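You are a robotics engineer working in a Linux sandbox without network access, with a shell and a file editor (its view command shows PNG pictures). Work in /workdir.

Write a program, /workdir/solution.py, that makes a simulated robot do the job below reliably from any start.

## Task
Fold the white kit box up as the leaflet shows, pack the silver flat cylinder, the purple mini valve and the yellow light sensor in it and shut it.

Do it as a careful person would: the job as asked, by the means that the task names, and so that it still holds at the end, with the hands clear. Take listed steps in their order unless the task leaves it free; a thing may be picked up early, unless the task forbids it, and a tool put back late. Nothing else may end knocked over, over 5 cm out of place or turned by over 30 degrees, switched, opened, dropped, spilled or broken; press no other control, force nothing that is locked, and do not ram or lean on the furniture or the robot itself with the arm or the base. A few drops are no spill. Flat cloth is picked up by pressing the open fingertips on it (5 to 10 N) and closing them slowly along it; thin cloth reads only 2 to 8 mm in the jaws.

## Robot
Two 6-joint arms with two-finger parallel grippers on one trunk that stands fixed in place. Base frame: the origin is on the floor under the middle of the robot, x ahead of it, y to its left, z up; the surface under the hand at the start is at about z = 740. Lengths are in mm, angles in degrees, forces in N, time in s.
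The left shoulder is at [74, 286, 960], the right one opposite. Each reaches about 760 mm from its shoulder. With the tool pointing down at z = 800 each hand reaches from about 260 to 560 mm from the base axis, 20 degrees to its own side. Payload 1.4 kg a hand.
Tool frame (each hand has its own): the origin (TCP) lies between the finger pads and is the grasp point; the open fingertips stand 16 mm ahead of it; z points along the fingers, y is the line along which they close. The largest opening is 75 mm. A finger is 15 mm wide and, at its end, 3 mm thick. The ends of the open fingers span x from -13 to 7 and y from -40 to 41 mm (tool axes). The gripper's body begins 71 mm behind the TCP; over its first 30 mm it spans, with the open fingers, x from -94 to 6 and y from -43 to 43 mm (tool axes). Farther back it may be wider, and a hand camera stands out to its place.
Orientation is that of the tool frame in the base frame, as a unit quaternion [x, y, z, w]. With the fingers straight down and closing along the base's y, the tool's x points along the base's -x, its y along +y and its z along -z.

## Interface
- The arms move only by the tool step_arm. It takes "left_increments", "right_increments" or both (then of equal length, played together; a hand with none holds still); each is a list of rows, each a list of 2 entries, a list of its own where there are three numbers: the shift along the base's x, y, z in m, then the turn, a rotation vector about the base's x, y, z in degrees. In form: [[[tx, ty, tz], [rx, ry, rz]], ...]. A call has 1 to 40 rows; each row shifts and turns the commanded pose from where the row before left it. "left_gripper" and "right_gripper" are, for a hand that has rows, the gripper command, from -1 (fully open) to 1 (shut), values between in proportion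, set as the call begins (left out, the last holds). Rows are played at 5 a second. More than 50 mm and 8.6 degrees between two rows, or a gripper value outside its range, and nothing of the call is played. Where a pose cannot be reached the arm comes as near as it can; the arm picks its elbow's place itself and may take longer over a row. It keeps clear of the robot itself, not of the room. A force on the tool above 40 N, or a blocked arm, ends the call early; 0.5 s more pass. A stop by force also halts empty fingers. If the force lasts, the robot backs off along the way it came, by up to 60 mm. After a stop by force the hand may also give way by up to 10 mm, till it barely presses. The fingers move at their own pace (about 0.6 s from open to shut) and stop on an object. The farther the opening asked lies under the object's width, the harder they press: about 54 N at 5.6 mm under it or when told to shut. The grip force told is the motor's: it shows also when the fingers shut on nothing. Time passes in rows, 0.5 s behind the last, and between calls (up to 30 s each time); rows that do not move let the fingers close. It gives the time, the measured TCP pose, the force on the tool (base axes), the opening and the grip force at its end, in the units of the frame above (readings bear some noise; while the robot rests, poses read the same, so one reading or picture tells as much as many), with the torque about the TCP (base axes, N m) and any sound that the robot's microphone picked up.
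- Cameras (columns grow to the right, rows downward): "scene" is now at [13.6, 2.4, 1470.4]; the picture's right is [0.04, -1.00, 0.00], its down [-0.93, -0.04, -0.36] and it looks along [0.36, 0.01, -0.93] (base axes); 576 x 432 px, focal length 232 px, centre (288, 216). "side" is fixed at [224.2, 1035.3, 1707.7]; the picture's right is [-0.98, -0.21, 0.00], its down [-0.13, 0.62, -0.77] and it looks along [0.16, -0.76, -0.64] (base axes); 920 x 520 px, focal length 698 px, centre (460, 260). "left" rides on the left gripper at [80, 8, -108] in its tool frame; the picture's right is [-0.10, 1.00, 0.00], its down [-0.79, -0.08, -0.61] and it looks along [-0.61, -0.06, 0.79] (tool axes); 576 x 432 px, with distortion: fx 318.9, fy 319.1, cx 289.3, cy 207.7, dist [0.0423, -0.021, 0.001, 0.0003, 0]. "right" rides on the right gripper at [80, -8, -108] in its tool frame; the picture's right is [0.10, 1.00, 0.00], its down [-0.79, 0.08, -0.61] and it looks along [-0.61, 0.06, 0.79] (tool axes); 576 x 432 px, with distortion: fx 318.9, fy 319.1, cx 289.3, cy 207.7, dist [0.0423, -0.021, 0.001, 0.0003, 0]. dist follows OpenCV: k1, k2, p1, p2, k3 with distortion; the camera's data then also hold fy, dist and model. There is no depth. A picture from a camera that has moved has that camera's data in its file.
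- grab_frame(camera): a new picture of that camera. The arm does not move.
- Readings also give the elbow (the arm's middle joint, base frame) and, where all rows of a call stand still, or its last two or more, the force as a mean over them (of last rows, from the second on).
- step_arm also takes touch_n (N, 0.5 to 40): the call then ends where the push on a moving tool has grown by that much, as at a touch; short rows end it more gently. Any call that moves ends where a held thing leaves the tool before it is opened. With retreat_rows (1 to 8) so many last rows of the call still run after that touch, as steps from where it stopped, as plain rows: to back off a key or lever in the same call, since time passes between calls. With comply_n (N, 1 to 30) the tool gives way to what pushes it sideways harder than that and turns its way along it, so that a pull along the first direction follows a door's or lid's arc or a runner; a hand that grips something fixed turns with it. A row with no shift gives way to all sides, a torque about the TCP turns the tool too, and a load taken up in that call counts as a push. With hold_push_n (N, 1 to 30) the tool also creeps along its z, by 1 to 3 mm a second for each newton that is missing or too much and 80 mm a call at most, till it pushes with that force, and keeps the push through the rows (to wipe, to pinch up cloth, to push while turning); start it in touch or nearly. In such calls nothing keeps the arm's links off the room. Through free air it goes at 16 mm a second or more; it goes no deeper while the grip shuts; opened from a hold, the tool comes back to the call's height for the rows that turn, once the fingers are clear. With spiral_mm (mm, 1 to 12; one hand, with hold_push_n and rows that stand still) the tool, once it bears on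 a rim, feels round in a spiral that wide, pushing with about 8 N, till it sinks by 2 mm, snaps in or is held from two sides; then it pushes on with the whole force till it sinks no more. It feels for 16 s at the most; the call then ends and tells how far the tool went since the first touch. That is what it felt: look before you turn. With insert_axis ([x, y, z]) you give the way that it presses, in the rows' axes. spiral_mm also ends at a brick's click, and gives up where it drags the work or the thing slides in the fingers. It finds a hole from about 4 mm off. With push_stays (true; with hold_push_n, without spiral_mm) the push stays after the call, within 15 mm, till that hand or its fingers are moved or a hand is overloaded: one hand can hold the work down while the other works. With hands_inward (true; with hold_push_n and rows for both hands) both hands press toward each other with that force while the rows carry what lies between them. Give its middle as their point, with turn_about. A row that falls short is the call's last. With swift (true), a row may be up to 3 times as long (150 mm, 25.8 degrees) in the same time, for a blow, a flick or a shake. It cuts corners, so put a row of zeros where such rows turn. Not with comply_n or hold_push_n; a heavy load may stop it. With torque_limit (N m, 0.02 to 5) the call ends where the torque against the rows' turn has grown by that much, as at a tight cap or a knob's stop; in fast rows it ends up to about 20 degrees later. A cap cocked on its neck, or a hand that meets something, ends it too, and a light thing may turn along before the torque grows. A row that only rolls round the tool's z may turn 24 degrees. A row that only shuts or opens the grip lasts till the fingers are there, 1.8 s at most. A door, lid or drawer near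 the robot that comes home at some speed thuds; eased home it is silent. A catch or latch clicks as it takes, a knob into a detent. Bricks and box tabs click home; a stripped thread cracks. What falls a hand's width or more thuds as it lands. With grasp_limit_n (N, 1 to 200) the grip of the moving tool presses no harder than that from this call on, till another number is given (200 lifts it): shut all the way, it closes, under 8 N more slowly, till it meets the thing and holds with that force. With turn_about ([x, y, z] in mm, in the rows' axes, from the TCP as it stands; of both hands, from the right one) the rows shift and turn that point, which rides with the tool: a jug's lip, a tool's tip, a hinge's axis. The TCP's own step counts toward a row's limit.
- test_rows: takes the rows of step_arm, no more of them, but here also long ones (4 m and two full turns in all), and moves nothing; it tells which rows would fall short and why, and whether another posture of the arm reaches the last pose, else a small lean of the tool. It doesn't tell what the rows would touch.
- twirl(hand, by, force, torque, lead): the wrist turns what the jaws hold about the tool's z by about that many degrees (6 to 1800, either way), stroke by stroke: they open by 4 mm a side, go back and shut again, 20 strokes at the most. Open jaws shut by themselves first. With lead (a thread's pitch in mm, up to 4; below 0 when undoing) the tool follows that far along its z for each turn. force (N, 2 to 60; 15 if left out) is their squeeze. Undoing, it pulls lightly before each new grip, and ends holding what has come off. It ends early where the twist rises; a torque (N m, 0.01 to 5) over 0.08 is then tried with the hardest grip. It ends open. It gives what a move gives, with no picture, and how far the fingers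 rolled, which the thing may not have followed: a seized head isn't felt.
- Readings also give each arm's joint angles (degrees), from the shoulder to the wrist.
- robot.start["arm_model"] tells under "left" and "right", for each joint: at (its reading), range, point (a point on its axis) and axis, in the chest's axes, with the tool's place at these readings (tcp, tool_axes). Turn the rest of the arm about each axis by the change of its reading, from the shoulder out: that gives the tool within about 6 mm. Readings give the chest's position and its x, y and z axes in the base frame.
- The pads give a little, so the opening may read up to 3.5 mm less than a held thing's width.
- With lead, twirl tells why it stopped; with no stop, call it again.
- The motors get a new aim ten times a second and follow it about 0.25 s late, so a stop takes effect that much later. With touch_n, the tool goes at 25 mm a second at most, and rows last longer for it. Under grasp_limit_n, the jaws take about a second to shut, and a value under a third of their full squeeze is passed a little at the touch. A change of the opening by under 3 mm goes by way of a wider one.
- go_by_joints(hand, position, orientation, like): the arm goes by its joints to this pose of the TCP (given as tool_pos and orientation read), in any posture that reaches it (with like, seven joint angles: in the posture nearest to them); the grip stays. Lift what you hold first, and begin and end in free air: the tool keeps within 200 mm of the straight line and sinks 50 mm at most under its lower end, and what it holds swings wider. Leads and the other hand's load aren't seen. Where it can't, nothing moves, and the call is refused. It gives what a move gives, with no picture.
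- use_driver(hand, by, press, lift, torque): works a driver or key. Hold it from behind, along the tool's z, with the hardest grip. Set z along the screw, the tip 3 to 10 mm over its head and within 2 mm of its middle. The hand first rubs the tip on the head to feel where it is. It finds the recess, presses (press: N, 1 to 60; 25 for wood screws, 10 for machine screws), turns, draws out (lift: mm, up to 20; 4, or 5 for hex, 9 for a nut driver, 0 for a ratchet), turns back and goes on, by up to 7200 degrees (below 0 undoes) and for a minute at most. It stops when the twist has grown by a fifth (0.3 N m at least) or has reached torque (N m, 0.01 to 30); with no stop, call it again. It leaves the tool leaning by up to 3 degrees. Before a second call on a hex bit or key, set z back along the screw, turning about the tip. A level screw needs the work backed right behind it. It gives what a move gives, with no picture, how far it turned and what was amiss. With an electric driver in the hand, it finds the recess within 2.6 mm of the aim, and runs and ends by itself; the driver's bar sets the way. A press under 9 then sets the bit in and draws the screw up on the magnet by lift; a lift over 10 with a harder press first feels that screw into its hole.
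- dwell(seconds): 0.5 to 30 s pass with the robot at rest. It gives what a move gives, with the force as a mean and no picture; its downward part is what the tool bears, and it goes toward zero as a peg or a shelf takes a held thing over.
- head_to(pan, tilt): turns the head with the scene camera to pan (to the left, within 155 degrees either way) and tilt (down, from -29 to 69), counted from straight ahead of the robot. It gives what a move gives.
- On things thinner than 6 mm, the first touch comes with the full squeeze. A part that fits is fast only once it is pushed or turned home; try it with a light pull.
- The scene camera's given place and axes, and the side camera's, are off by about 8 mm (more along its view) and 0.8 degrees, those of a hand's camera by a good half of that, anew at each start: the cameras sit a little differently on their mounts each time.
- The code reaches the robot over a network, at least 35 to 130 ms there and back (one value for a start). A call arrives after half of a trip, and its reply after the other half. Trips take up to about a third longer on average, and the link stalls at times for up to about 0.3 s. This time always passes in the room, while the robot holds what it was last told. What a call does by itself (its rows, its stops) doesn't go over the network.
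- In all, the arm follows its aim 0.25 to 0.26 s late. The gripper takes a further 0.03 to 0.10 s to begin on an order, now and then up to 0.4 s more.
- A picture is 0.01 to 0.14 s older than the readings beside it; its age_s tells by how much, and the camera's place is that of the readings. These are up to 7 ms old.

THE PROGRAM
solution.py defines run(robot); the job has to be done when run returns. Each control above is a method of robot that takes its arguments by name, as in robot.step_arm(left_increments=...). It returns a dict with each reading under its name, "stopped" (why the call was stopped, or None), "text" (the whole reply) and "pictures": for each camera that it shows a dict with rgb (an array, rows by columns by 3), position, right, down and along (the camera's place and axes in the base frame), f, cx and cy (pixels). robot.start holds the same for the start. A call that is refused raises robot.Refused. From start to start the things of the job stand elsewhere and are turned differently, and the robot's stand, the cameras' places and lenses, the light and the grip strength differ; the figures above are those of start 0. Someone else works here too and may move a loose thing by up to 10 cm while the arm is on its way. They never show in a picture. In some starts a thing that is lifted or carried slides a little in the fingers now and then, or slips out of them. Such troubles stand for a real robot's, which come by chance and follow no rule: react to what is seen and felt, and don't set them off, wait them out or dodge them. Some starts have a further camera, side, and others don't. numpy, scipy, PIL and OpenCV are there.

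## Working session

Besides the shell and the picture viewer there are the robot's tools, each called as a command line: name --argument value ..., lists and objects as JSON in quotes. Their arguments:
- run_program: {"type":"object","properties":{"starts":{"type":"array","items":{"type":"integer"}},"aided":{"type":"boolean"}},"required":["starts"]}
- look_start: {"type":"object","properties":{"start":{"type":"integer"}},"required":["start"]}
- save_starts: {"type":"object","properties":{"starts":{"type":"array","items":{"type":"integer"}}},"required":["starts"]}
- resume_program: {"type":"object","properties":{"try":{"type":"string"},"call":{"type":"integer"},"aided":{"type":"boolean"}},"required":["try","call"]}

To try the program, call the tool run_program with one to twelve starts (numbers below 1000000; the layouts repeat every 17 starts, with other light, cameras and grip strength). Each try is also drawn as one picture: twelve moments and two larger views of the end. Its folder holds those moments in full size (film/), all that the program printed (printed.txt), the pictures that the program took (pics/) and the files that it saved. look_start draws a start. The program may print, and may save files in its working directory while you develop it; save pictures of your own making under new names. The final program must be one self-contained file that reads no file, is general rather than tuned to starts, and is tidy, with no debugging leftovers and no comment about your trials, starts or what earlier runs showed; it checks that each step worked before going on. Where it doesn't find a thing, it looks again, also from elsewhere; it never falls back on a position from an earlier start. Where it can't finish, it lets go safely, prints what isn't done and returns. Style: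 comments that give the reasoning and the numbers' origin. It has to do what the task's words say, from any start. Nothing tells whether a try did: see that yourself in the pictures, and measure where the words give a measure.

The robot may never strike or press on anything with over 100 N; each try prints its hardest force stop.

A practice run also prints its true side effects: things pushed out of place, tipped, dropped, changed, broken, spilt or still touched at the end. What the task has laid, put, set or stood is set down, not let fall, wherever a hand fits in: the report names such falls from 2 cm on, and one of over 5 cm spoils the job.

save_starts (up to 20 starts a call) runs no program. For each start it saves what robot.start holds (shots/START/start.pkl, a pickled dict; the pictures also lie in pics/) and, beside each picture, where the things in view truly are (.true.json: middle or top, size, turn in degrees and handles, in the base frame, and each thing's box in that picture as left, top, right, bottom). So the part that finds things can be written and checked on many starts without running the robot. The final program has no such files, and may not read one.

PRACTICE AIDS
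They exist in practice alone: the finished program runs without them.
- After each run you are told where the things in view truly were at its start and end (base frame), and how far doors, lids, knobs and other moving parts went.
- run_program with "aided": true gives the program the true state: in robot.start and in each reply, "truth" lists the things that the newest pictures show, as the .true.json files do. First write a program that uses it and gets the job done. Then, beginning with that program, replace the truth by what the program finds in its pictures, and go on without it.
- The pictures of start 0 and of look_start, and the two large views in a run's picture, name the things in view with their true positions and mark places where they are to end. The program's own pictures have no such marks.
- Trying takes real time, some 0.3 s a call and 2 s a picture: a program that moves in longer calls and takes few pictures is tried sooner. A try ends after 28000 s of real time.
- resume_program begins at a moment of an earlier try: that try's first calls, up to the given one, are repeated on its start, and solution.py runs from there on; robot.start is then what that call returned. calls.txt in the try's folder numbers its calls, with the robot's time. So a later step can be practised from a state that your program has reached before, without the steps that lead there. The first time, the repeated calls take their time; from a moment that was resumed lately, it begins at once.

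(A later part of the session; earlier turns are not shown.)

run_program --starts '[0]' --aided true

```text
start 0: the program ran to its end; ended at 19 s after 23 calls; force stops 0; side effects: none; picture: runs/002_start0/film.png
truly, at the start (base frame, mm): white kit box middle [336.0, -121.0, 741.0], turned -1.0 degrees; silver flat cylinder middle [525.0, 406.0, 749.0], turned 67.0 degrees; white kit box inside top [336.0, -119.0, 743.0], turned -1.0 degrees; purple mini valve middle [571.0, -339.0, 749.0], turned -53.0 degrees; yellow light sensor middle [548.0, -484.0, 749.0], turned 134.0 degrees; white kit box left lid wing middle [234.0, 90.0, 741.0], turned to 0.0 degrees (shut 90.0, open 0.0); white kit box left back ear middle [223.0, -14.0, 741.0], turned to 0.0 degrees (shut 90.0, open 0.0); white kit box lid middle [340.0, 85.0, 741.0], turned to 0.0 degrees (shut 90.0, open 0.0); white kit box back wall middle [338.0, -15.0, 741.0], turned to -0.0 degrees (shut 90.0, open 0.0); white kit box lid flap middle [341.0, 181.0, 741.0], turned to 0.0 degrees (shut 90.0, open 0.0); white kit box left side middle [221.0, -119.0, 741.0], turned to 0.0 degrees (shut 90.0, open 0.0); white kit box right lid wing middle [445.0, 87.0, 741.0], turned to 0.0 degrees (shut 90.0, open 0.0); white kit box right back ear middle [453.0, -17.0, 741.0], turned to 0.0 degrees (shut 90.0, open 0.0); white kit box right side middle [452.0, -123.0, 741.0], turned to 0.0 degrees (shut 90.0, open 0.0); white kit box left front ear middle [219.0, -227.0, 741.0], turned to -0.0 degrees (shut 90.0, open 0.0); white kit box inner wall middle [334.0, -281.0, 741.0], turned to 0.0 degrees (shut 90.0, open 0.0)
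truly, at the end (base frame, mm): white kit box middle [336.0, -121.0, 741.0], turned -1.0 degrees; silver flat cylinder middle [525.0, 406.0, 749.0], turned 67.0 degrees; white kit box inside top [336.0, -119.0, 743.0], turned -1.0 degrees; purple mini valve middle [571.0, -339.0, 749.0], turned -53.0 degrees; yellow light sensor middle [548.0, -484.0, 749.0], turned 134.0 degrees; white kit box inner wall middle [334.0, -281.0, 741.0], turned to 0.0 degrees (shut 90.0, open 0.0); white kit box wall top middle [334.0, -254.0, 741.0], turned to -0.0 degrees (shut 90.0, open 0.0); white kit box front wall middle [335.0, -227.0, 741.0], turned to -0.0 degrees (shut 90.0, open 0.0); white kit box right front ear middle [450.0, -230.0, 741.0], turned to -0.0 degrees (shut 90.0, open 0.0); white kit box lid flap middle [341.0, 181.0, 741.0], turned to 0.0 degrees (shut 90.0, open 0.0); white kit box left front ear middle [219.0, -227.0, 741.0], turned to -0.0 degrees (shut 90.0, open 0.0); white kit box left lid wing middle [234.0, 90.0, 741.0], turned to 0.0 degrees (shut 90.0, open 0.0); white kit box right side middle [452.0, -123.0, 741.0], turned to 0.0 degrees (shut 90.0, open 0.0); white kit box lid middle [340.0, 85.0, 741.0], turned to 0.0 degrees (shut 90.0, open 0.0); white kit box left side middle [221.0, -119.0, 741.0], turned to 0.0 degrees (shut 90.0, open 0.0)
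truly, parts that move: white kit box left lid wing turns from 90 (shut) to 0 (open) degrees: 0 at the start, 0 to 0 on the way, 0 at the end; white kit box left back ear turns from 90 (shut) to 0 (open) degrees: 0 at the start, 0 to 0 on the way, 0 at the end; white kit box lid turns from 90 (shut) to 0 (open) degrees: 0 at the start, 0 to 0 on the way, 0 at the end; white kit box back wall turns from 90 (shut) to 0 (open) degrees: -0 at the start, -0 to -0 on the way, -0 at the end; white kit box lid flap turns from 90 (shut) to 0 (open) degrees: 0 at the start, 0 to 0 on the way, 0 at the end; white kit box left side turns from 90 (shut) to 0 (open) degrees: 0 at the start, 0 to 0 on the way, 0 at the end; white kit box right lid wing turns from 90 (shut) to 0 (open) degrees: 0 at the start, 0 to 0 on the way, 0 at the end; white kit box right back ear turns from 90 (shut) to 0 (open) degrees: 0 at the start, 0 to 0 on the way, 0 at the end
ot_top_z': [740.0, 759.0]}, {'name': 'white kit box inside', 'top': [336.0, -119.0, 743.0], 'size': [156.0, 126.0], 'yaw': -1.0}, {'name': 'purple mini valve', 'centre': [571.0, -339.0, 749.0], 'size': [72.0, 28.0, 18.0], 'yaw': -53.0, 'tilt': 0, 'foot_top_z': [740.0, 758.0]}, {'name': 'yellow light sensor', 'centre': [548.0, -484.0, 749.0], 'size': [63.0, 32.0, 18.0], 'yaw': 134.0, 'tilt': 0, 'foot_top_z': [740.0, 758.0]}, {'name': 'white kit box inner wall', 'centre': [334.0, -281.0, 741.0], 'handles': [[334.0, -297.0, 741.0]], 'moves': 'turns', 'axis': [-1.0, 0.01, 0.0], 'pivot': [334.0, -257.0, 741.0], 'now': 0.0, 'shut_open': [90.0, 0.0]}, {'name': 'white kit box wall top', 'centre': [334.0, -254.0, 741.0], 'moves': 'turns', 'axis': [-1.0, 0.01, 0.0], 'pivot': [334.0, -250.0, 741.0], 'now': -0.0, 'shut_open': [90.0, 0.0]}, {'name':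 'white kit box front wall', 'centre': [335.0, -227.0, 741.0], 'moves': 'turns', 'axis': [-1.0, 0.01, 0.0], 'pivot': [335.0, -202.0, 741.0], 'now': -0.0, 'shut_open': [90.0, 0.0]}, {'name': 'white kit box right front ear', 'centre': [450.0, -230.0, 741.0], 'handles': [[446.0, -253.0, 741.0]], 'moves': 'turns', 'axis': [-1.0, 0.01, 0.0], 'pivot': [451.0, -201.0, 741.0], 'now': -0.0, 'shut_open': [90.0, 0.0]}, {'name': 'white kit box lid flap', 'centre': [341.0, 181.0, 741.0], 'handles': [[341.0, 194.0, 741.0]], 'moves': 'turns', 'axis': [1.0, -0.01, 0.0], 'pivot': [341.0, 162.0, 741.0], 'now': 0.0, 'shut_open': [90.0, 0.0]}, {'name': 'white kit box left front ear', 'centre': [219.0, -227.0, 741.0], 'handles': [[229.0, -250.0, 741.0]], 'moves': 'turns', 'axis': [-1.0, 0.01, 0.0], 'pivot': [219.0, -197.0, 741.0], 'now': -0.0, 'shut_open': [90.0, 0.0]}, {'name': 'white kit box left lid wing', 'centre': [234.0, 90.0, 741.0], 'handles': [[221.0, 101.0, 741.0]], 'moves': 'turns', 'axis': [0.01, 1.0, 0.0], 'pivot': [253.0, 87.0, 741.0], 'now': 0.0, 'shut_open': [90.0, 0.0]}, {'name': 'white kit box right side', 'centre': [452.0, -123.0, 741.0], 'moves': 'turns', 'axis': [-0.01, -1.0, 0.0], 'pivot': [428.0, -122.0, 741.0], 'now': 0.0, 'shut_open': [90.0, 0.0]}, {'name': 'white kit box lid', 'centre': [340.0, 85.0, 741.0], 'moves': 'turns', 'axis': [1.0, -0.01, 0.0], 'pivot': [338.0, 9.0, 741.0], 'now': 0.0, 'shut_open': [90.0, 0.0]}, {'name': 'white kit box left side', 'centre': [221.0, -119.0, 741.0], 'moves': 'turns', 'axis': [0.01, 1.0, 0.0], 'pivot': [245.0, -120.0, 741.0], 'now': 0.0, 'shut_open': [90.0, 0.0]}], 'pictures': {}}
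```

```bash
cd /workdir; ls -R runs | head -90; cut -c1-400 runs/002_start0/printed.txt; cat runs/002_start0/calls.txt | cut -c1-200
```

```text
runs:
002_start0

runs/002_start0:
calls.txt
film
film.png
pics
printed.txt
solution.py

runs/002_start0/film:
00_0s.png
01_0s.png
02_4s.png
03_4s.png
04_4s.png
05_10s.png
06_10s.png
07_15s.png
08_15s.png
09_15s.png
10_19s.png
11_19s.png

runs/002_start0/pics:
000_left.json
000_left.png
000_right.json
000_right.png
000_scene.json
000_scene.png
000_side.json
000_side.png
003_scene.json
003_scene.png
005_right.json
005_right.png
007_right.json
007_right.png
010_right.json
010_right.png
012_right.json
012_right.png
014_right.json
014_right.png
016_right.json
016_right.png
020_right.json
020_right.png
022_right.json
022_right.png
024_right.json
024_right.png
left cmd [ 250  400 1000] err [-0.6 -1.6 -2.5] [ 0.8 -0.1  2.1] F [-3.9, -2.5, -4.2] None []
time: 2.4
left_tool_pos: [249.4, 398.4, 997.5]
left_orientation: [-0.018, 1.0, 0.007, 0.001]
left_ft_force: [-3.9, -2.5, -4.2]
left_torque: [0.07, -0.05, 0.09]
left_finger_gap: 75.0
left_grasp_force: 0.0
left_joint angles: [-22.8, -4.4, 0.0, 104.8, 79.1, 90.7, -20.8]
left_elbow: [59.8, 299.9, 1223.0]
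right_tool_pos: [210.1, -517.1, 976.4]
right_orientation: [0.005, 1.0, -0.003, -0.001]
right_ft_force: [-0.2, 0.0, 0.5]
right_torque: [0.0, -0.01, -0.01]
right_finger_gap: 75.0
right_grasp_force: 0.0
right_joint angles: [-48.1, 4.1, 0.0, 101.2, 74.6, 90.3, -47.5]
right_elbow: [86.0, -329.1, 1223.0]
left joints allow a turn about the tool's z of: [100.0, -150.0]
chest position: [-0.0, 0.1, 960.0]
chest axes: [[1.0, 0.0, 0.0], [0.0, 1.0, 0.0], [0.0, 0.0, 1.0]]
head pan, tilt: [2.3, 68.8]
time: 3.5
left_tool_pos: [247.1, 399.1, 997.6]
left_orientation: [-0.003, 1.0, 0.004, -0.002]
left_ft_force: [-3.9, -2.8, -3.2]
left_torque: [0.06, -0.04, 0.07]
left_finger_gap: 75.0
left_grasp_force: 0.0
left_joint angles: [-23.0, -4.3, 0.0, 104.8, 79.6, 90.4, -22.7]
left_elbow: [59.8, 299.9, 1223.0]
right_tool_pos: [210.1, -517.2, 976.4]
right_orientation: [0.006, 1.0, -0.003, -0.001]
right_ft_force: [0.2, -0.6, 0.5]
right_torque: [-0.02, -0.01, 0.01]
right_finger_gap: 75.0
right_grasp_force: 0.1
right_joint angles: [-48.1, 4.1, 0.0, 101.2, 74.6, 90.3, -47.5]
right_elbow: [86.0, -329.1, 1223.0]
chest position: [-0.0, 0.1, 960.0]
chest axes: [[1.0, 0.0, 0.0], [0.0, 1.0, 0.0], [0.0, 0.0, 1.0]]
head pan, tilt: [-5.0, 60.0] []
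taken ['stopped', 'text', 'taken', 'truth', 'pictures']
right cmd [ 520   40 1020] err [-22.1 -42.2   3.4] [1.7 1.5 1. ] F [-3.7, -3.6, -1.0] None []
right cmd [ 520  -50 1020] err [-26.5 -48.3 -10.5] [-1.1  4.3 -1.5] F [8.2, 4.5, 4.5] None []
right cmd [ 520 -140 1020] err [-26.2 -48.3 -10.8] [-0.6  4.4 -1.5] F [7.6, 2.7, 2.9] None []
right cmd [ 540 -140  920] err [-34.1 -45.8  -0.5] [-0.5  4.1 -0.4] F [-1.0, 0.9, 1.1] None []
right cmd [540 -50 920] err [-25.9 -43.    2.2] [1.  1.8 1.5] F [-8.1, -5.1, -2.7] None []
right cmd [540  40 920] err [-24.6 -41.1   1.9] [1.5 1.8 1.6] F [-8.8, -6.9, -2.0] None []
right cmd [ 400 -120 1000] err [-16.3 -45.6 -12.7] [-0.6  1.6 -1. ] F [6.8, 2.1, 2.5] None []
right cmd [400  80 900] err [ -28.5 -207.    71.5] [-0.  -9.4  0.8] F [-6.7, -3.1, -2.3] None []
right cmd [ 400 -120  900] err [ -27.  -202.1   63.1] [ 0.1 -7.7 -2.1] F [6.6, -0.9, 0.7] None []
right cmd [ 400 -260  900] err [ -26.9 -200.    71.5] [ -0.3 -10.5  -1.7] F [-8.2, 3.1, -3.1] None []
{'stopped': None, 'text': 'right hand would fall short: row 1 (row 1: joint 4 at its end (1 is at the shoulder); short by 489.0 mm and 0.0 degrees; no clear posture reaches the last pose from here)', 'right hand would fall short': 'row 1 (row 1: joint 4 at its end (1 is at the shoulder); short by 489.0 mm and 0.0 degrees; no clear posture reaches the last pose from here)', 'truth': [{'name': 'whit
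1 2.4 s step_arm
2 3.5 s head_to
3 3.6 s grab_frame
4 7.2 s step_arm
5 7.3 s grab_frame
6 8.5 s step_arm
7 8.6 s grab_frame
8 9.7 s step_arm
9 9.8 s grab_frame
10 11.0 s step_arm
11 11.0 s grab_frame
12 12.2 s step_arm
13 12.2 s grab_frame
14 13.4 s step_arm
15 13.5 s grab_frame
16 15.3 s step_arm
17 16.2 s step_arm
18 16.3 s grab_frame
19 17.9 s step_arm
20 17.9 s grab_frame
21 19.3 s step_arm
22 19.4 s grab_frame
23 19.4 s test_rows
```

```bash
cd /workdir; cat > mont.py <<'E'
import sys,cv2,numpy as np
def mont(files,out,cols=3,scale=1.0,rot=False,label=True):
    ims=[]
    for f in files:
        im=cv2.imread(f) if isinstance(f,str) else f
        if rot and isinstance(f,str) and ('left' in f or 'right' in f): im=im[::-1,::-1].copy()
        if scale!=1: im=cv2.resize(im,None,fx=scale,fy=scale,interpolation=cv2.INTER_CUBIC if scale>1 else cv2.INTER_AREA)
        if label and isinstance(f,str): cv2.putText(im,f.split('/')[-1][:-4],(4,14),0,0.5,(0,0,255),1)
        ims.append(im)
    h=max(i.shape[0] for i in ims); w=max(i.shape[1] for i in ims)
    rows=(len(ims)+cols-1)//cols
    M=np.zeros((rows*h,cols*w,3),np.uint8)
    for k,i in enumerate(ims): M[k//cols*h:k//cols*h+i.shape[0],k%cols*w:k%cols*w+i.shape[1]]=i
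    cv2.imwrite(out,M)
if __name__=='__main__':
    mont(sys.argv[4:],sys.argv[1],int(sys.argv[2]),float(sys.argv[3]),rot=True)
E
python3 mont.py v/a.png 3 1 runs/002_start0/pics/0{03,05,07,10,12,14,16,20,22}*.png
```

```text
(no output)
```

View /workdir/v/a.png

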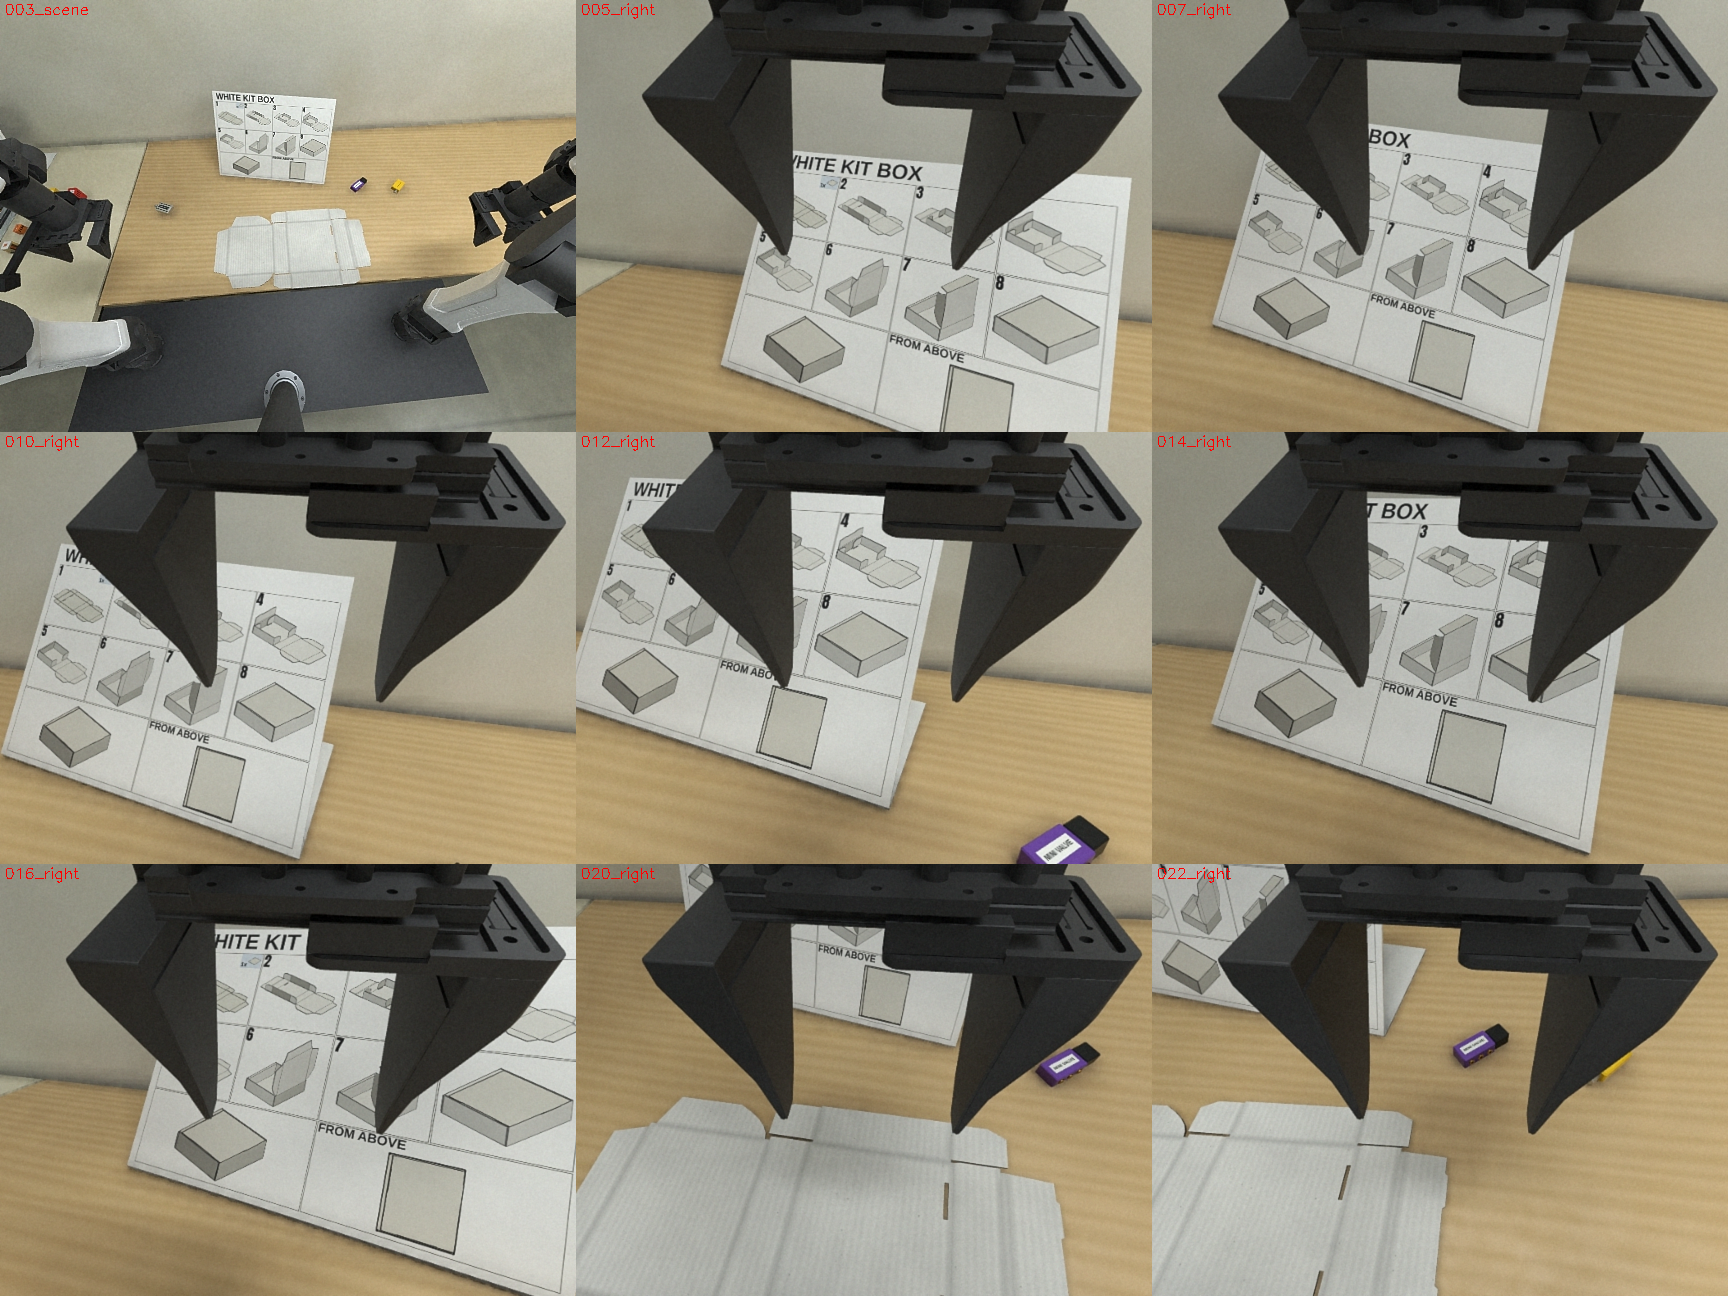

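```bash
cd /workdir; python3 - <<'E'
import pickle, numpy as np
from scipy.spatial.transform import Rotation as Rot
np.set_printoptions(precision=2,suppress=True)
for st in (0,3,7):
  s=pickle.load(open(f'shots/{st}/start.pkl','rb'))
  for h in ('left','right'):
    m=s['arm_model'][h]
    P=np.array(m['point']); A=np.array(m['axis']); q=np.array(m['at'])
    zero=np.array([0,0,0,90,0,90,0.])
    pts=np.vstack([P,m['tcp']]); ax=np.vstack([A,np.array(m['tool_axes'])])
    for j in [0,1,3,4,5,6]:
        R=Rot.from_rotvec(ax[j]/np.linalg.norm(ax[j])*np.radians(zero[j]-q[j])).as_matrix()
        pts[j+1:]=(pts[j+1:]-pts[j])@R.T+pts[j]; ax[j+1:]=ax[j+1:]@R.T
    print(h); print(np.hstack([pts,ax[:8]])); print(ax[7:])
E
```

```text
left
[[ 60.   300.   -40.9    0.     0.    -1.  ]
 [ 80.01 299.97   0.     0.     1.     0.  ]
 [ 80.01 299.97   0.     0.     0.     0.  ]
 [ 80.03 299.96 263.97   0.     1.    -0.  ]
 [324.99 299.99 324.     0.     1.    -0.  ]
 [398.98 299.99 363.49  -0.     0.     1.  ]
 [434.29 299.96 324.02  -1.    -0.    -0.  ]
 [565.25 299.99 280.08   0.     0.    -1.  ]]
[[ 0.  0. -1.]
 [ 0.  1. -0.]
 [ 1.  0.  0.]]
right
[[  60.   -300.    -40.9     0.      0.      1.  ]
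 [  80.04 -299.98    0.      0.      1.      0.  ]
 [  80.04 -299.98    0.      0.      0.      0.  ]
 [  80.05 -299.95  263.97    0.      1.      0.  ]
 [ 324.99 -299.94  323.98    0.      1.      0.  ]
 [ 398.98 -299.99  363.54   -0.      0.     -1.  ]
 [ 434.29 -299.97  323.95    1.     -0.     -0.  ]
 [ 565.28 -300.03  279.92   -0.      0.     -1.  ]]
[[-0.  0. -1.]
 [-0.  1.  0.]
 [ 1. -0. -0.]]
left
[[ 60.   300.   -40.9    0.     0.    -1.  ]
 [ 79.98 299.94   0.     0.     1.     0.  ]
 [ 79.98 299.94   0.     0.     0.     0.  ]
 [ 79.99 299.97 264.01   0.     1.     0.  ]
 [325.   299.97 323.98   0.     1.     0.  ]
 [399.02 299.94 363.5    0.    -0.     1.  ]
 [434.3  299.97 323.92  -1.    -0.     0.  ]
 [565.31 299.92 279.96  -0.     0.    -1.  ]]
[[-0.  0. -1.]
 [ 0.  1.  0.]
 [ 1.  0. -0.]]
right
[[  60.   -300.    -40.9     0.      0.      1.  ]
 [  80.04 -299.95    0.      0.      1.      0.  ]
 [  80.04 -299.95    0.      0.      0.      0.  ]
 [  80.03 -299.95  263.97    0.      1.      0.  ]
 [ 324.97 -299.97  323.97    0.      1.      0.  ]
 [ 398.94 -300.04  363.46    0.     -0.     -1.  ]
 [ 434.28 -300.    324.04    1.     -0.      0.  ]
 [ 565.29 -300.05  279.95    0.      0.     -1.  ]]
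[[ 0.  0. -1.]
 [ 0.  1.  0.]
 [ 1. -0.  0.]]
left
[[ 60.   300.   -40.9    0.     0.    -1.  ]
 [ 79.96 299.95   0.    -0.     1.     0.  ]
 [ 79.96 299.95   0.     0.     0.     0.  ]
 [ 79.99 299.97 263.97  -0.     1.    -0.  ]
 [325.01 300.02 324.05  -0.     1.    -0.  ]
 [399.05 300.   363.61  -0.    -0.     1.  ]
 [434.32 300.02 324.02  -1.    -0.    -0.  ]
 [565.32 299.99 280.03   0.     0.    -1.  ]]
[[ 0.  0. -1.]
 [ 0.  1.  0.]
 [ 1.  0.  0.]]
right
[[  60.   -300.    -40.9     0.      0.      1.  ]
 [  80.02 -299.94   -0.     -0.      1.      0.  ]
 [  80.02 -299.94   -0.      0.      0.      0.  ]
 [  79.98 -299.95  263.95   -0.      1.      0.  ]
 [ 324.96 -299.96  323.98   -0.      1.      0.  ]
 [ 398.96 -300.02  363.52   -0.     -0.     -1.  ]
 [ 434.27 -300.01  324.01    1.      0.      0.  ]
 [ 565.21 -300.    280.01   -0.     -0.     -1.  ]]
[[-0. -0. -1.]
 [-0.  1. -0.]
 [ 1.  0.  0.]]
```

```bash
cd /workdir; cat > kin.py <<'E'
import numpy as np, cv2, pickle
from scipy.spatial.transform import Rotation as Rot
np.set_printoptions(precision=1,suppress=True,linewidth=200)
def RV(v): return Rot.from_rotvec(np.radians(np.asarray(v,float))).as_matrix()
def RX(a): return RV([a,0,0])
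def RY(a): return RV([0,a,0])
def RZ(a): return RV([0,0,a])
def rotvec(R): return np.degrees(Rot.from_matrix(R).as_rotvec())
DOWN=np.array([[-1.,0,0],[0,1,0],[0,0,-1]])
SIDE={'left':1,'right':-1}
LIM=np.array([[-148,173],[-88,118],[2,175],[-88,88],[2,178],[-118,118]],float)
def ik(h,p,R):
    s=SIDE[h]; x,z=R[:,0],R[:,2]
    W=np.asarray(p,float)-44*x-166.3*z-[60,300*s,960]
    az=np.arctan2(W[1],W[0]); e=np.array([np.cos(az),np.sin(az),0]); n=np.array([-e[1],e[0],0])
    pitch=np.arctan2(-z[2],z@e)
    yaw=np.arcsin(np.clip(z@n,-1,1))
    r=W@e-20-74*np.cos(pitch); hgt=W[2]+74*np.sin(pitch)
    a,b=264.,np.hypot(245,60); d=np.hypot(r,hgt)
    c=(a*a+b*b-d*d)/(2*a*b)
    if abs(c)>1: return None
    inner=np.arccos(c); up=np.arctan2(hgt,r)+np.arccos((a*a+d*d-b*b)/(2*a*d))
    q2=90-np.degrees(up)
    fore=np.degrees(up-(np.pi-inner))-np.degrees(np.arctan2(60,245))
    q3=90-fore-q2
    q4=np.degrees(pitch)+fore
    x0=-(e*np.sin(pitch)+np.array([0,0,1])*np.cos(pitch))
    roll=np.degrees(np.arctan2(np.cross(x0,x)@z,x0@x))
    return np.array([-s*np.degrees(az),q2,q3,q4,90+s*np.degrees(yaw),-s*roll])
def margin(h,p,R):
    q=ik(h,p,R)
    if q is None: return -99.
    m=np.minimum(q-LIM[:,0],LIM[:,1]-q); m[2]=min(m[2],q[2]-20)
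    return m.min()
def tool(az,tilt=0,roll=0):
    """z leans by tilt toward azimuth az; roll 0 has the camera on the near/lower side"""
    return RZ(az)@RY(-tilt)@DOWN@RZ(roll)
def azim(h,p): return np.degrees(np.arctan2(p[1]-300*SIDE[h],p[0]-60))
E
python3 - <<'E'
from kin import *
for st in (0,3,7):
  s=pickle.load(open(f'shots/{st}/start.pkl','rb'))
  for h in ('left','right'):
    print(ik(h,s[h+'_tool_pos'],Rot.from_quat(s[h+'_orientation']).as_matrix()),s[h+'_joint angles'])
for tilt in (-30,-20,-10,0,10,20,30,45,60):
  for roll in (0,90):
    o=[]
    for z in (756,810,900,1000):
        rr=[r for r in range(100,800,5) if margin('right',[60+r,-300,z],tool(0,tilt,roll))>1]
        o.append((rr[0],rr[-1]) if rr else None)
    print(tilt,roll,o)
E
```

```text
[44.7 18.1 90.2 71.6 90.6 44.2] [44.7, 18.1, 0.0, 90.3, 71.5, 90.5, 44.2]
[-48.1   4.1 101.2  74.5  90.3 -47.5] [-48.1, 4.1, 0.0, 101.2, 74.6, 90.3, -47.5]
[41.2 10.7 87.8 81.4 90.  40.6] [41.2, 10.6, 0.0, 87.8, 81.4, 90.0, 40.6]
[-42.1  23.8  81.9  73.7  90.  -41.4] [-42.1, 23.8, 0.0, 81.9, 73.7, 90.0, -41.4]
[47.7 23.5 82.1 74.1 90.3 47.1] [47.7, 23.5, 0.0, 82.2, 74.0, 90.4, 47.1]
[ 2.4 10.4 92.9 76.7 89.3  2.1] [2.4, 10.4, 0.0, 92.9, 76.7, 89.3, 2.2]
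-30 0 [(100, 355), (100, 335), (100, 260), None]
-30 90 [(100, 385), (100, 355), (100, 260), None]
-20 0 [(100, 405), (100, 385), (100, 325), None]
-20 90 [(100, 440), (100, 420), (100, 345), None]
-10 0 [(100, 445), (100, 440), (100, 390), None]
-10 90 [(100, 490), (100, 475), (100, 425), None]
0 0 [(100, 485), (100, 480), (100, 450), (105, 345)]
0 90 [(100, 530), (100, 525), (100, 490), (140, 385)]
10 0 [(100, 530), (100, 520), (100, 495), (100, 430)]
10 90 [(140, 570), (100, 565), (100, 540), (110, 480)]
20 0 [(145, 570), (100, 565), (100, 540), (100, 490)]
20 90 [(180, 615), (135, 605), (100, 585), (100, 540)]
30 0 [(190, 615), (145, 610), (100, 585), (100, 540)]
30 90 [(225, 650), (200, 650), (100, 630), (105, 585)]
45 0 [(250, 670), (235, 670), (115, 650), (100, 610)]
45 90 [(270, 700), (270, 700), (100, 690), (130, 655)]
60 0 [(325, 715), (300, 720), (185, 710), (125, 680)]
60 90 [(100, 730), (100, 740), (100, 735), (150, 715)]
```

```bash
cd /workdir; cat > bot.py <<'E'
class B:
    def __init__(s,robot):
        s.r=robot; s.last=robot.start; s.cmd={}; s.log=[]; s.n=0
        for h in('left','right'): s.cmd[h]=s.pose(h)
    def pose(s,h):
        return np.array(s.last[h+'_tool_pos'],float),Rot.from_quat(s.last[h+'_orientation']).as_matrix()
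    def rows(s,h,way,step=30,ang=8):
        p0,R0=s.cmd[h]; rows=[]
        for p,R in way:
            p=np.asarray(p,float); d=p-p0; w=rotvec(R@R0.T)
            n=int(max(1,np.ceil(np.linalg.norm(d)/step),np.ceil(np.linalg.norm(w)/ang)))
            rows+=[[list(d/n/1000),list(w/n)]]*n; p0,R0=p,R
            if margin(h,p,R)<0: print('!! unreachable',h,p,ik(h,p,R))
        return rows
    def path(s,h,way,step=30,ang=8,grip=None,wait=0,quiet=False,**k):
        rows=s.rows(h,way,step,ang)+[[[0,0,0],[0,0,0]]]*wait
        if grip is not None: k[h+'_gripper']=grip
        p,R=np.asarray(way[-1][0],float),way[-1][1]
        for i in range(0,len(rows),40):
            s.last=s.r.step_arm(**{h+'_increments':rows[i:i+40]},**k); s.n+=1
            if s.last['stopped']: break
        s.cmd[h]=(p,R)
        q,Q=s.pose(h)
        if not quiet: print(s.n,'t',s.last['time'],h,'cmd',p,'err',q-p,rotvec(Q@R.T),'F',s.last[h+'_ft_force'],'gap',s.last[h+'_finger_gap'],s.last['stopped'] or '',s.extra())
        if s.last['stopped']: s.cmd[h]=(q,Q)
        return s.last
    def extra(s):
        known=('time','left_','right_','chest','head pan','left joints allow','right joints allow')
        return [l[:200] for l in s.last['text'].split('\n') if not l.startswith(known)] or ''
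    def go(s,h,p,R=None,**k): return s.path(h,[(p,s.cmd[h][1] if R is None else R)],**k)
    def by(s,h,d,**k): return s.go(h,s.cmd[h][0]+d,**k)
    def pic(s,cam,tag=''):
        r=s.r.grab_frame(camera=cam); s.n+=1
        s.log.append(dict(n=s.n,tag=tag,cam=cam,pic=r['pictures'][cam],last={k:v for k,v in s.last.items() if k not in('pictures',)},truth=r.get('truth')))
        s.truth=r.get('truth'); return r['pictures'][cam]
    def angles(s,tr=None):
        tr=tr or s.last.get('truth') or []
        o=[]
        for t in tr:
            if t['name']=='white kit box': o.insert(0,f"box {t['centre']} yaw {t['yaw']} tilt {t['tilt']}")
            elif abs(t.get('now',0))>0.5: o.append(f"{t['name'][14:]}={t['now']:.0f}")
        print('     ',', '.join(o))
    def save(s): pickle.dump(s.log,open('log.pkl','wb'))
E
cat kin.py bot.py - > solution.py <<'E'
def run(robot):
    b=B(robot)
    b.go('left',[300,250,950],tool(0))
    # leaflet
    for y,z in ((30,1000),(-60,1000),(-150,1000),(-150,930),(-50,930)):
        b.go('left',[590,y+40,z],tool(-15,50)); b.go('left',[590,y+40,z],wait=3); b.pic('left','leaflet')
    # blank
    for x,y in ((380,130),(380,0),(470,0),(470,130)):
        b.go('left',[x,y,850],tool(0,-5)); b.go('left',[x,y,850],wait=3); b.pic('left','blank')
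    b.go('left',[300,250,950],tool(0))
    for x,y in ((380,-120),(380,-250),(470,-250),(470,-120)):
        b.go('right',[x,y,850],tool(0,-5)); b.go('right',[x,y,850],wait=3); b.pic('right','blank')
    # gripper seen from the other hand
    b.go('right',[330,-130,950],tool(55,55))
    for roll in (-90,-45,0,45,90):
        b.go('left',[400,30,880],tool(-35,0,roll),wait=3); b.pic('right','grip%d'%roll)
    b.go('left',[400,30,880],tool(-35,0,90),wait=5,grip=1); b.pic('right','shut'); b.pic('left','shut')
    b.go('left',[400,30,880],tool(-35,0,0),wait=3); b.pic('right','shut')
    b.save()
E
```

```text
(no output)
```

run_program --starts '[0]' --aided true

```text
start 0: the program ran to its end; ended at 67 s after 57 calls; force stops 0; side effects: none; picture: runs/003_start0/film.png
truly, at the start (base frame, mm): white kit box middle [336.0, -121.0, 741.0], turned -1.0 degrees; silver flat cylinder middle [525.0, 406.0, 749.0], turned 67.0 degrees; white kit box inside top [336.0, -119.0, 743.0], turned -1.0 degrees; purple mini valve middle [571.0, -339.0, 749.0], turned -53.0 degrees; yellow light sensor middle [548.0, -484.0, 749.0], turned 134.0 degrees; white kit box left lid wing middle [234.0, 90.0, 741.0], turned to 0.0 degrees (shut 90.0, open 0.0); white kit box left back ear middle [223.0, -14.0, 741.0], turned to 0.0 degrees (shut 90.0, open 0.0); white kit box lid middle [340.0, 85.0, 741.0], turned to 0.0 degrees (shut 90.0, open 0.0); white kit box back wall middle [338.0, -15.0, 741.0], turned to -0.0 degrees (shut 90.0, open 0.0); white kit box lid flap middle [341.0, 181.0, 741.0], turned to 0.0 degrees (shut 90.0, open 0.0); white kit box left side middle [221.0, -119.0, 741.0], turned to 0.0 degrees (shut 90.0, open 0.0); white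 kit box right lid wing middle [445.0, 87.0, 741.0], turned to 0.0 degrees (shut 90.0, open 0.0); white kit box right back ear middle [453.0, -17.0, 741.0], turned to 0.0 degrees (shut 90.0, open 0.0); white kit box right side middle [452.0, -123.0, 741.0], turned to 0.0 degrees (shut 90.0, open 0.0); white kit box left front ear middle [219.0, -227.0, 741.0], turned to -0.0 degrees (shut 90.0, open 0.0); white kit box inner wall middle [334.0, -281.0, 741.0], turned to 0.0 degrees (shut 90.0, open 0.0)
truly, at the end (base frame, mm): white kit box middle [336.0, -121.0, 741.0], turned -1.0 degrees; silver flat cylinder middle [525.0, 406.0, 749.0], turned 67.0 degrees; white kit box inside top [336.0, -119.0, 743.0], turned -1.0 degrees; purple mini valve middle [571.0, -339.0, 749.0], turned -53.0 degrees; yellow light sensor middle [548.0, -484.0, 749.0], turned 134.0 degrees; white kit box lid middle [340.0, 85.0, 741.0], turned to 0.0 degrees (shut 90.0, open 0.0); white kit box right lid wing middle [445.0, 87.0, 741.0], turned to 0.0 degrees (shut 90.0, open 0.0); white kit box lid flap middle [341.0, 181.0, 741.0], turned to 0.0 degrees (shut 90.0, open 0.0); white kit box back wall middle [338.0, -15.0, 741.0], turned to -0.0 degrees (shut 90.0, open 0.0); white kit box right back ear middle [453.0, -17.0, 741.0], turned to 0.0 degrees (shut 90.0, open 0.0); white kit box left lid wing middle [234.0, 90.0, 741.0], turned to 0.0 degrees (shut 90.0, open 0.0); white kit box front wall middle [335.0, -227.0, 741.0], turned to -0.0 degrees (shut 90.0, open 0.0); white kit box left side middle [221.0, -119.0, 741.0], turned to 0.0 degrees (shut 90.0, open 0.0); white kit box right side middle [452.0, -123.0, 741.0], turned to 0.0 degrees (shut 90.0, open 0.0); white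 kit box wall top middle [334.0, -254.0, 741.0], turned to -0.0 degrees (shut 90.0, open 0.0); white kit box left back ear middle [223.0, -14.0, 741.0], turned to 0.0 degrees (shut 90.0, open 0.0)
truly, parts that move: white kit box left lid wing turns from 90 (shut) to 0 (open) degrees: 0 at the start, 0 to 0 on the way, 0 at the end; white kit box left back ear turns from 90 (shut) to 0 (open) degrees: 0 at the start, 0 to 0 on the way, 0 at the end; white kit box lid turns from 90 (shut) to 0 (open) degrees: 0 at the start, 0 to 0 on the way, 0 at the end; white kit box back wall turns from 90 (shut) to 0 (open) degrees: -0 at the start, -0 to -0 on the way, -0 at the end; white kit box lid flap turns from 90 (shut) to 0 (open) degrees: 0 at the start, 0 to 0 on the way, 0 at the end; white kit box left side turns from 90 (shut) to 0 (open) degrees: 0 at the start, 0 to 0 on the way, 0 at the end; white kit box right lid wing turns from 90 (shut) to 0 (open) degrees: 0 at the start, 0 to 0 on the way, 0 at the end; white kit box right back ear turns from 90 (shut) to 0 (open) degrees: 0 at the start, 0 to 0 on the way, 0 at the end
 gap 75.0  
!! unreachable left [470.   0. 850.] None
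23 t 24.8 left cmd [470.   0. 850.] err [-2.1 63.4  6.4] [-1.2 -2.9  0.9] F [-9.4, 4.0, 0.0] gap 75.0  ['left hand out of reach, approached as far as the arm can: row 3 (row 3: joint 4 at its end (1 is at the shoulder); short by 11.0 mm and 0.0 degrees)']
!! unreachable left [470.   0. 850.] None
24 t 26.2 left cmd [470.   0. 850.] err [-8.4 67.3  7.3] [-0.6 -1.4  0.5] F [1.7, -0.1, 1.3] gap 75.0  
26 t 27.8 left cmd [470. 130. 850.] err [-15.   67.4  -9.6] [-0.1  1.9  1.2] F [10.8, -1.8, -1.8] gap 75.0  
27 t 29.2 left cmd [470. 130. 850.] err [-13.1  67.8  -9.6] [-0.2  1.4  0.6] F [10.7, -2.6, -1.0] gap 75.0  
29 t 31.4 left cmd [300. 250. 950.] err [-3.2 66.9 -0.5] [-0.8 -0.9  1. ] F [4.7, -0.6, 2.4] gap 75.0  
30 t 35.2 right cmd [ 380. -120.  850.] err [ 1.4 -2.7  3.1] [ 0.3 -1.4  1. ] F [-7.1, -3.6, -0.7] gap 75.0  
31 t 36.6 right cmd [ 380. -120.  850.] err [-0.8 -2.7  4.1] [-0.1 -0.9  0.5] F [-8.4, -3.9, 0.4] gap 75.0  
33 t 38.2 right cmd [ 380. -250.  850.] err [-0.7  1.4 -6.2] [-0.1  1.7 -1.5] F [8.1, -0.5, -1.1] gap 75.0  
34 t 39.6 right cmd [ 380. -250.  850.] err [-0.2  0.3 -6. ] [-0.1  1.5 -0.7] F [7.8, 1.4, -1.0] gap 75.0  
36 t 40.8 right cmd [ 470. -250.  850.] err [9.  3.5 3.7] [ 0.6 -2.8 -0.5] F [-9.2, 0.3, -0.2] gap 75.0  
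37 t 42.2 right cmd [ 470. -250.  850.] err [1.4 2.8 5.7] [ 0.3 -1.  -0.5] F [-11.0, -1.5, -1.0] gap 75.0  
39 t 43.8 right cmd [ 470. -120.  850.] err [ 4.6 -1.2  5.6] [ 0.3 -1.8  1. ] F [-12.4, -4.8, -0.6] gap 75.0  
40 t 45.2 right cmd [ 470. -120.  850.] err [ 1.6 -0.6  6.9] [ 0.  -1.1  0.5] F [-13.1, -4.2, -1.2] gap 75.0  
42 t 47.8 right cmd [ 330. -130.  950.] err [-0.8 -2.8 -3.2] [-1.   2.1 -1.9] F [2.1, 3.1, 2.3] gap 75.0  
43 t 50.8 left cmd [400.  30. 880.] err [-14.5  69.    0.9] [-0.5  0.4 -0.3] F [-6.1, 3.7, -0.4] gap 75.0  
45 t 53.2 left cmd [400.  30. 880.] err [-10.8  68.7   2.2] [-0.9 -0.5  1. ] F [-6.9, 4.7, -1.0] gap 75.0  
47 t 55.7 left cmd [400.  30. 880.] err [-10.8  70.1   2.1] [-0.9 -0.2  0.8] F [-6.5, 5.3, -1.2] gap 75.0  
49 t 58.1 left cmd [400.  30. 880.] err [-11.   69.3  -7.1] [0.5 1.7 1. ] F [7.5, -5.0, -0.1] gap 75.0  
51 t 60.5 left cmd [400.  30. 880.] err [-12.   69.8  -7.9] [0.5 1.5 0.8] F [6.1, -5.0, 1.0] gap 75.0  
53 t 62.8 left cmd [400.  30. 880.] err [-12.2  69.6  -7.7] [0.4 1.4 0.7] F [7.7, -4.8, 0.5] gap 0.0  
56 t 66.5 left cmd [400.  30. 880.] err [-12.4  66.7   1.7] [-0.8 -0.2 -0.7] F [-4.5, 2.7, -0.8] gap 0.0
```

```bash
cd /workdir; ls runs runs/*/ | tail -12
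```

```text
pics
printed.txt
solution.py

runs/003_start0/:
calls.txt
film
film.png
log.pkl
pics
printed.txt
solution.py
```

```bash
cd /workdir; ls runs/003_start0/pics/*.png | xargs -n1 basename | tr '\n' ' '; python3 - <<'E'
from mont import *
import glob
f=sorted(glob.glob('runs/003_start0/pics/*.png'))[4:]
mont(f[:4],'v/a.png',2,1.4,True); mont(f[5:13],'v/b.png',4,0.8,True); mont(f[13:],'v/c.png',4,0.8,True)
E
```

```text
000_left.png 000_right.png 000_scene.png 000_side.png 005_left.png 008_left.png 011_left.png 015_left.png 018_left.png 022_left.png 025_left.png 029_left.png 032_left.png 038_right.png 041_right.png 045_right.png 048_right.png 052_right.png 055_right.png 057_right.png 059_right.png 062_right.png 064_right.png 065_left.png 068_right.png 
```

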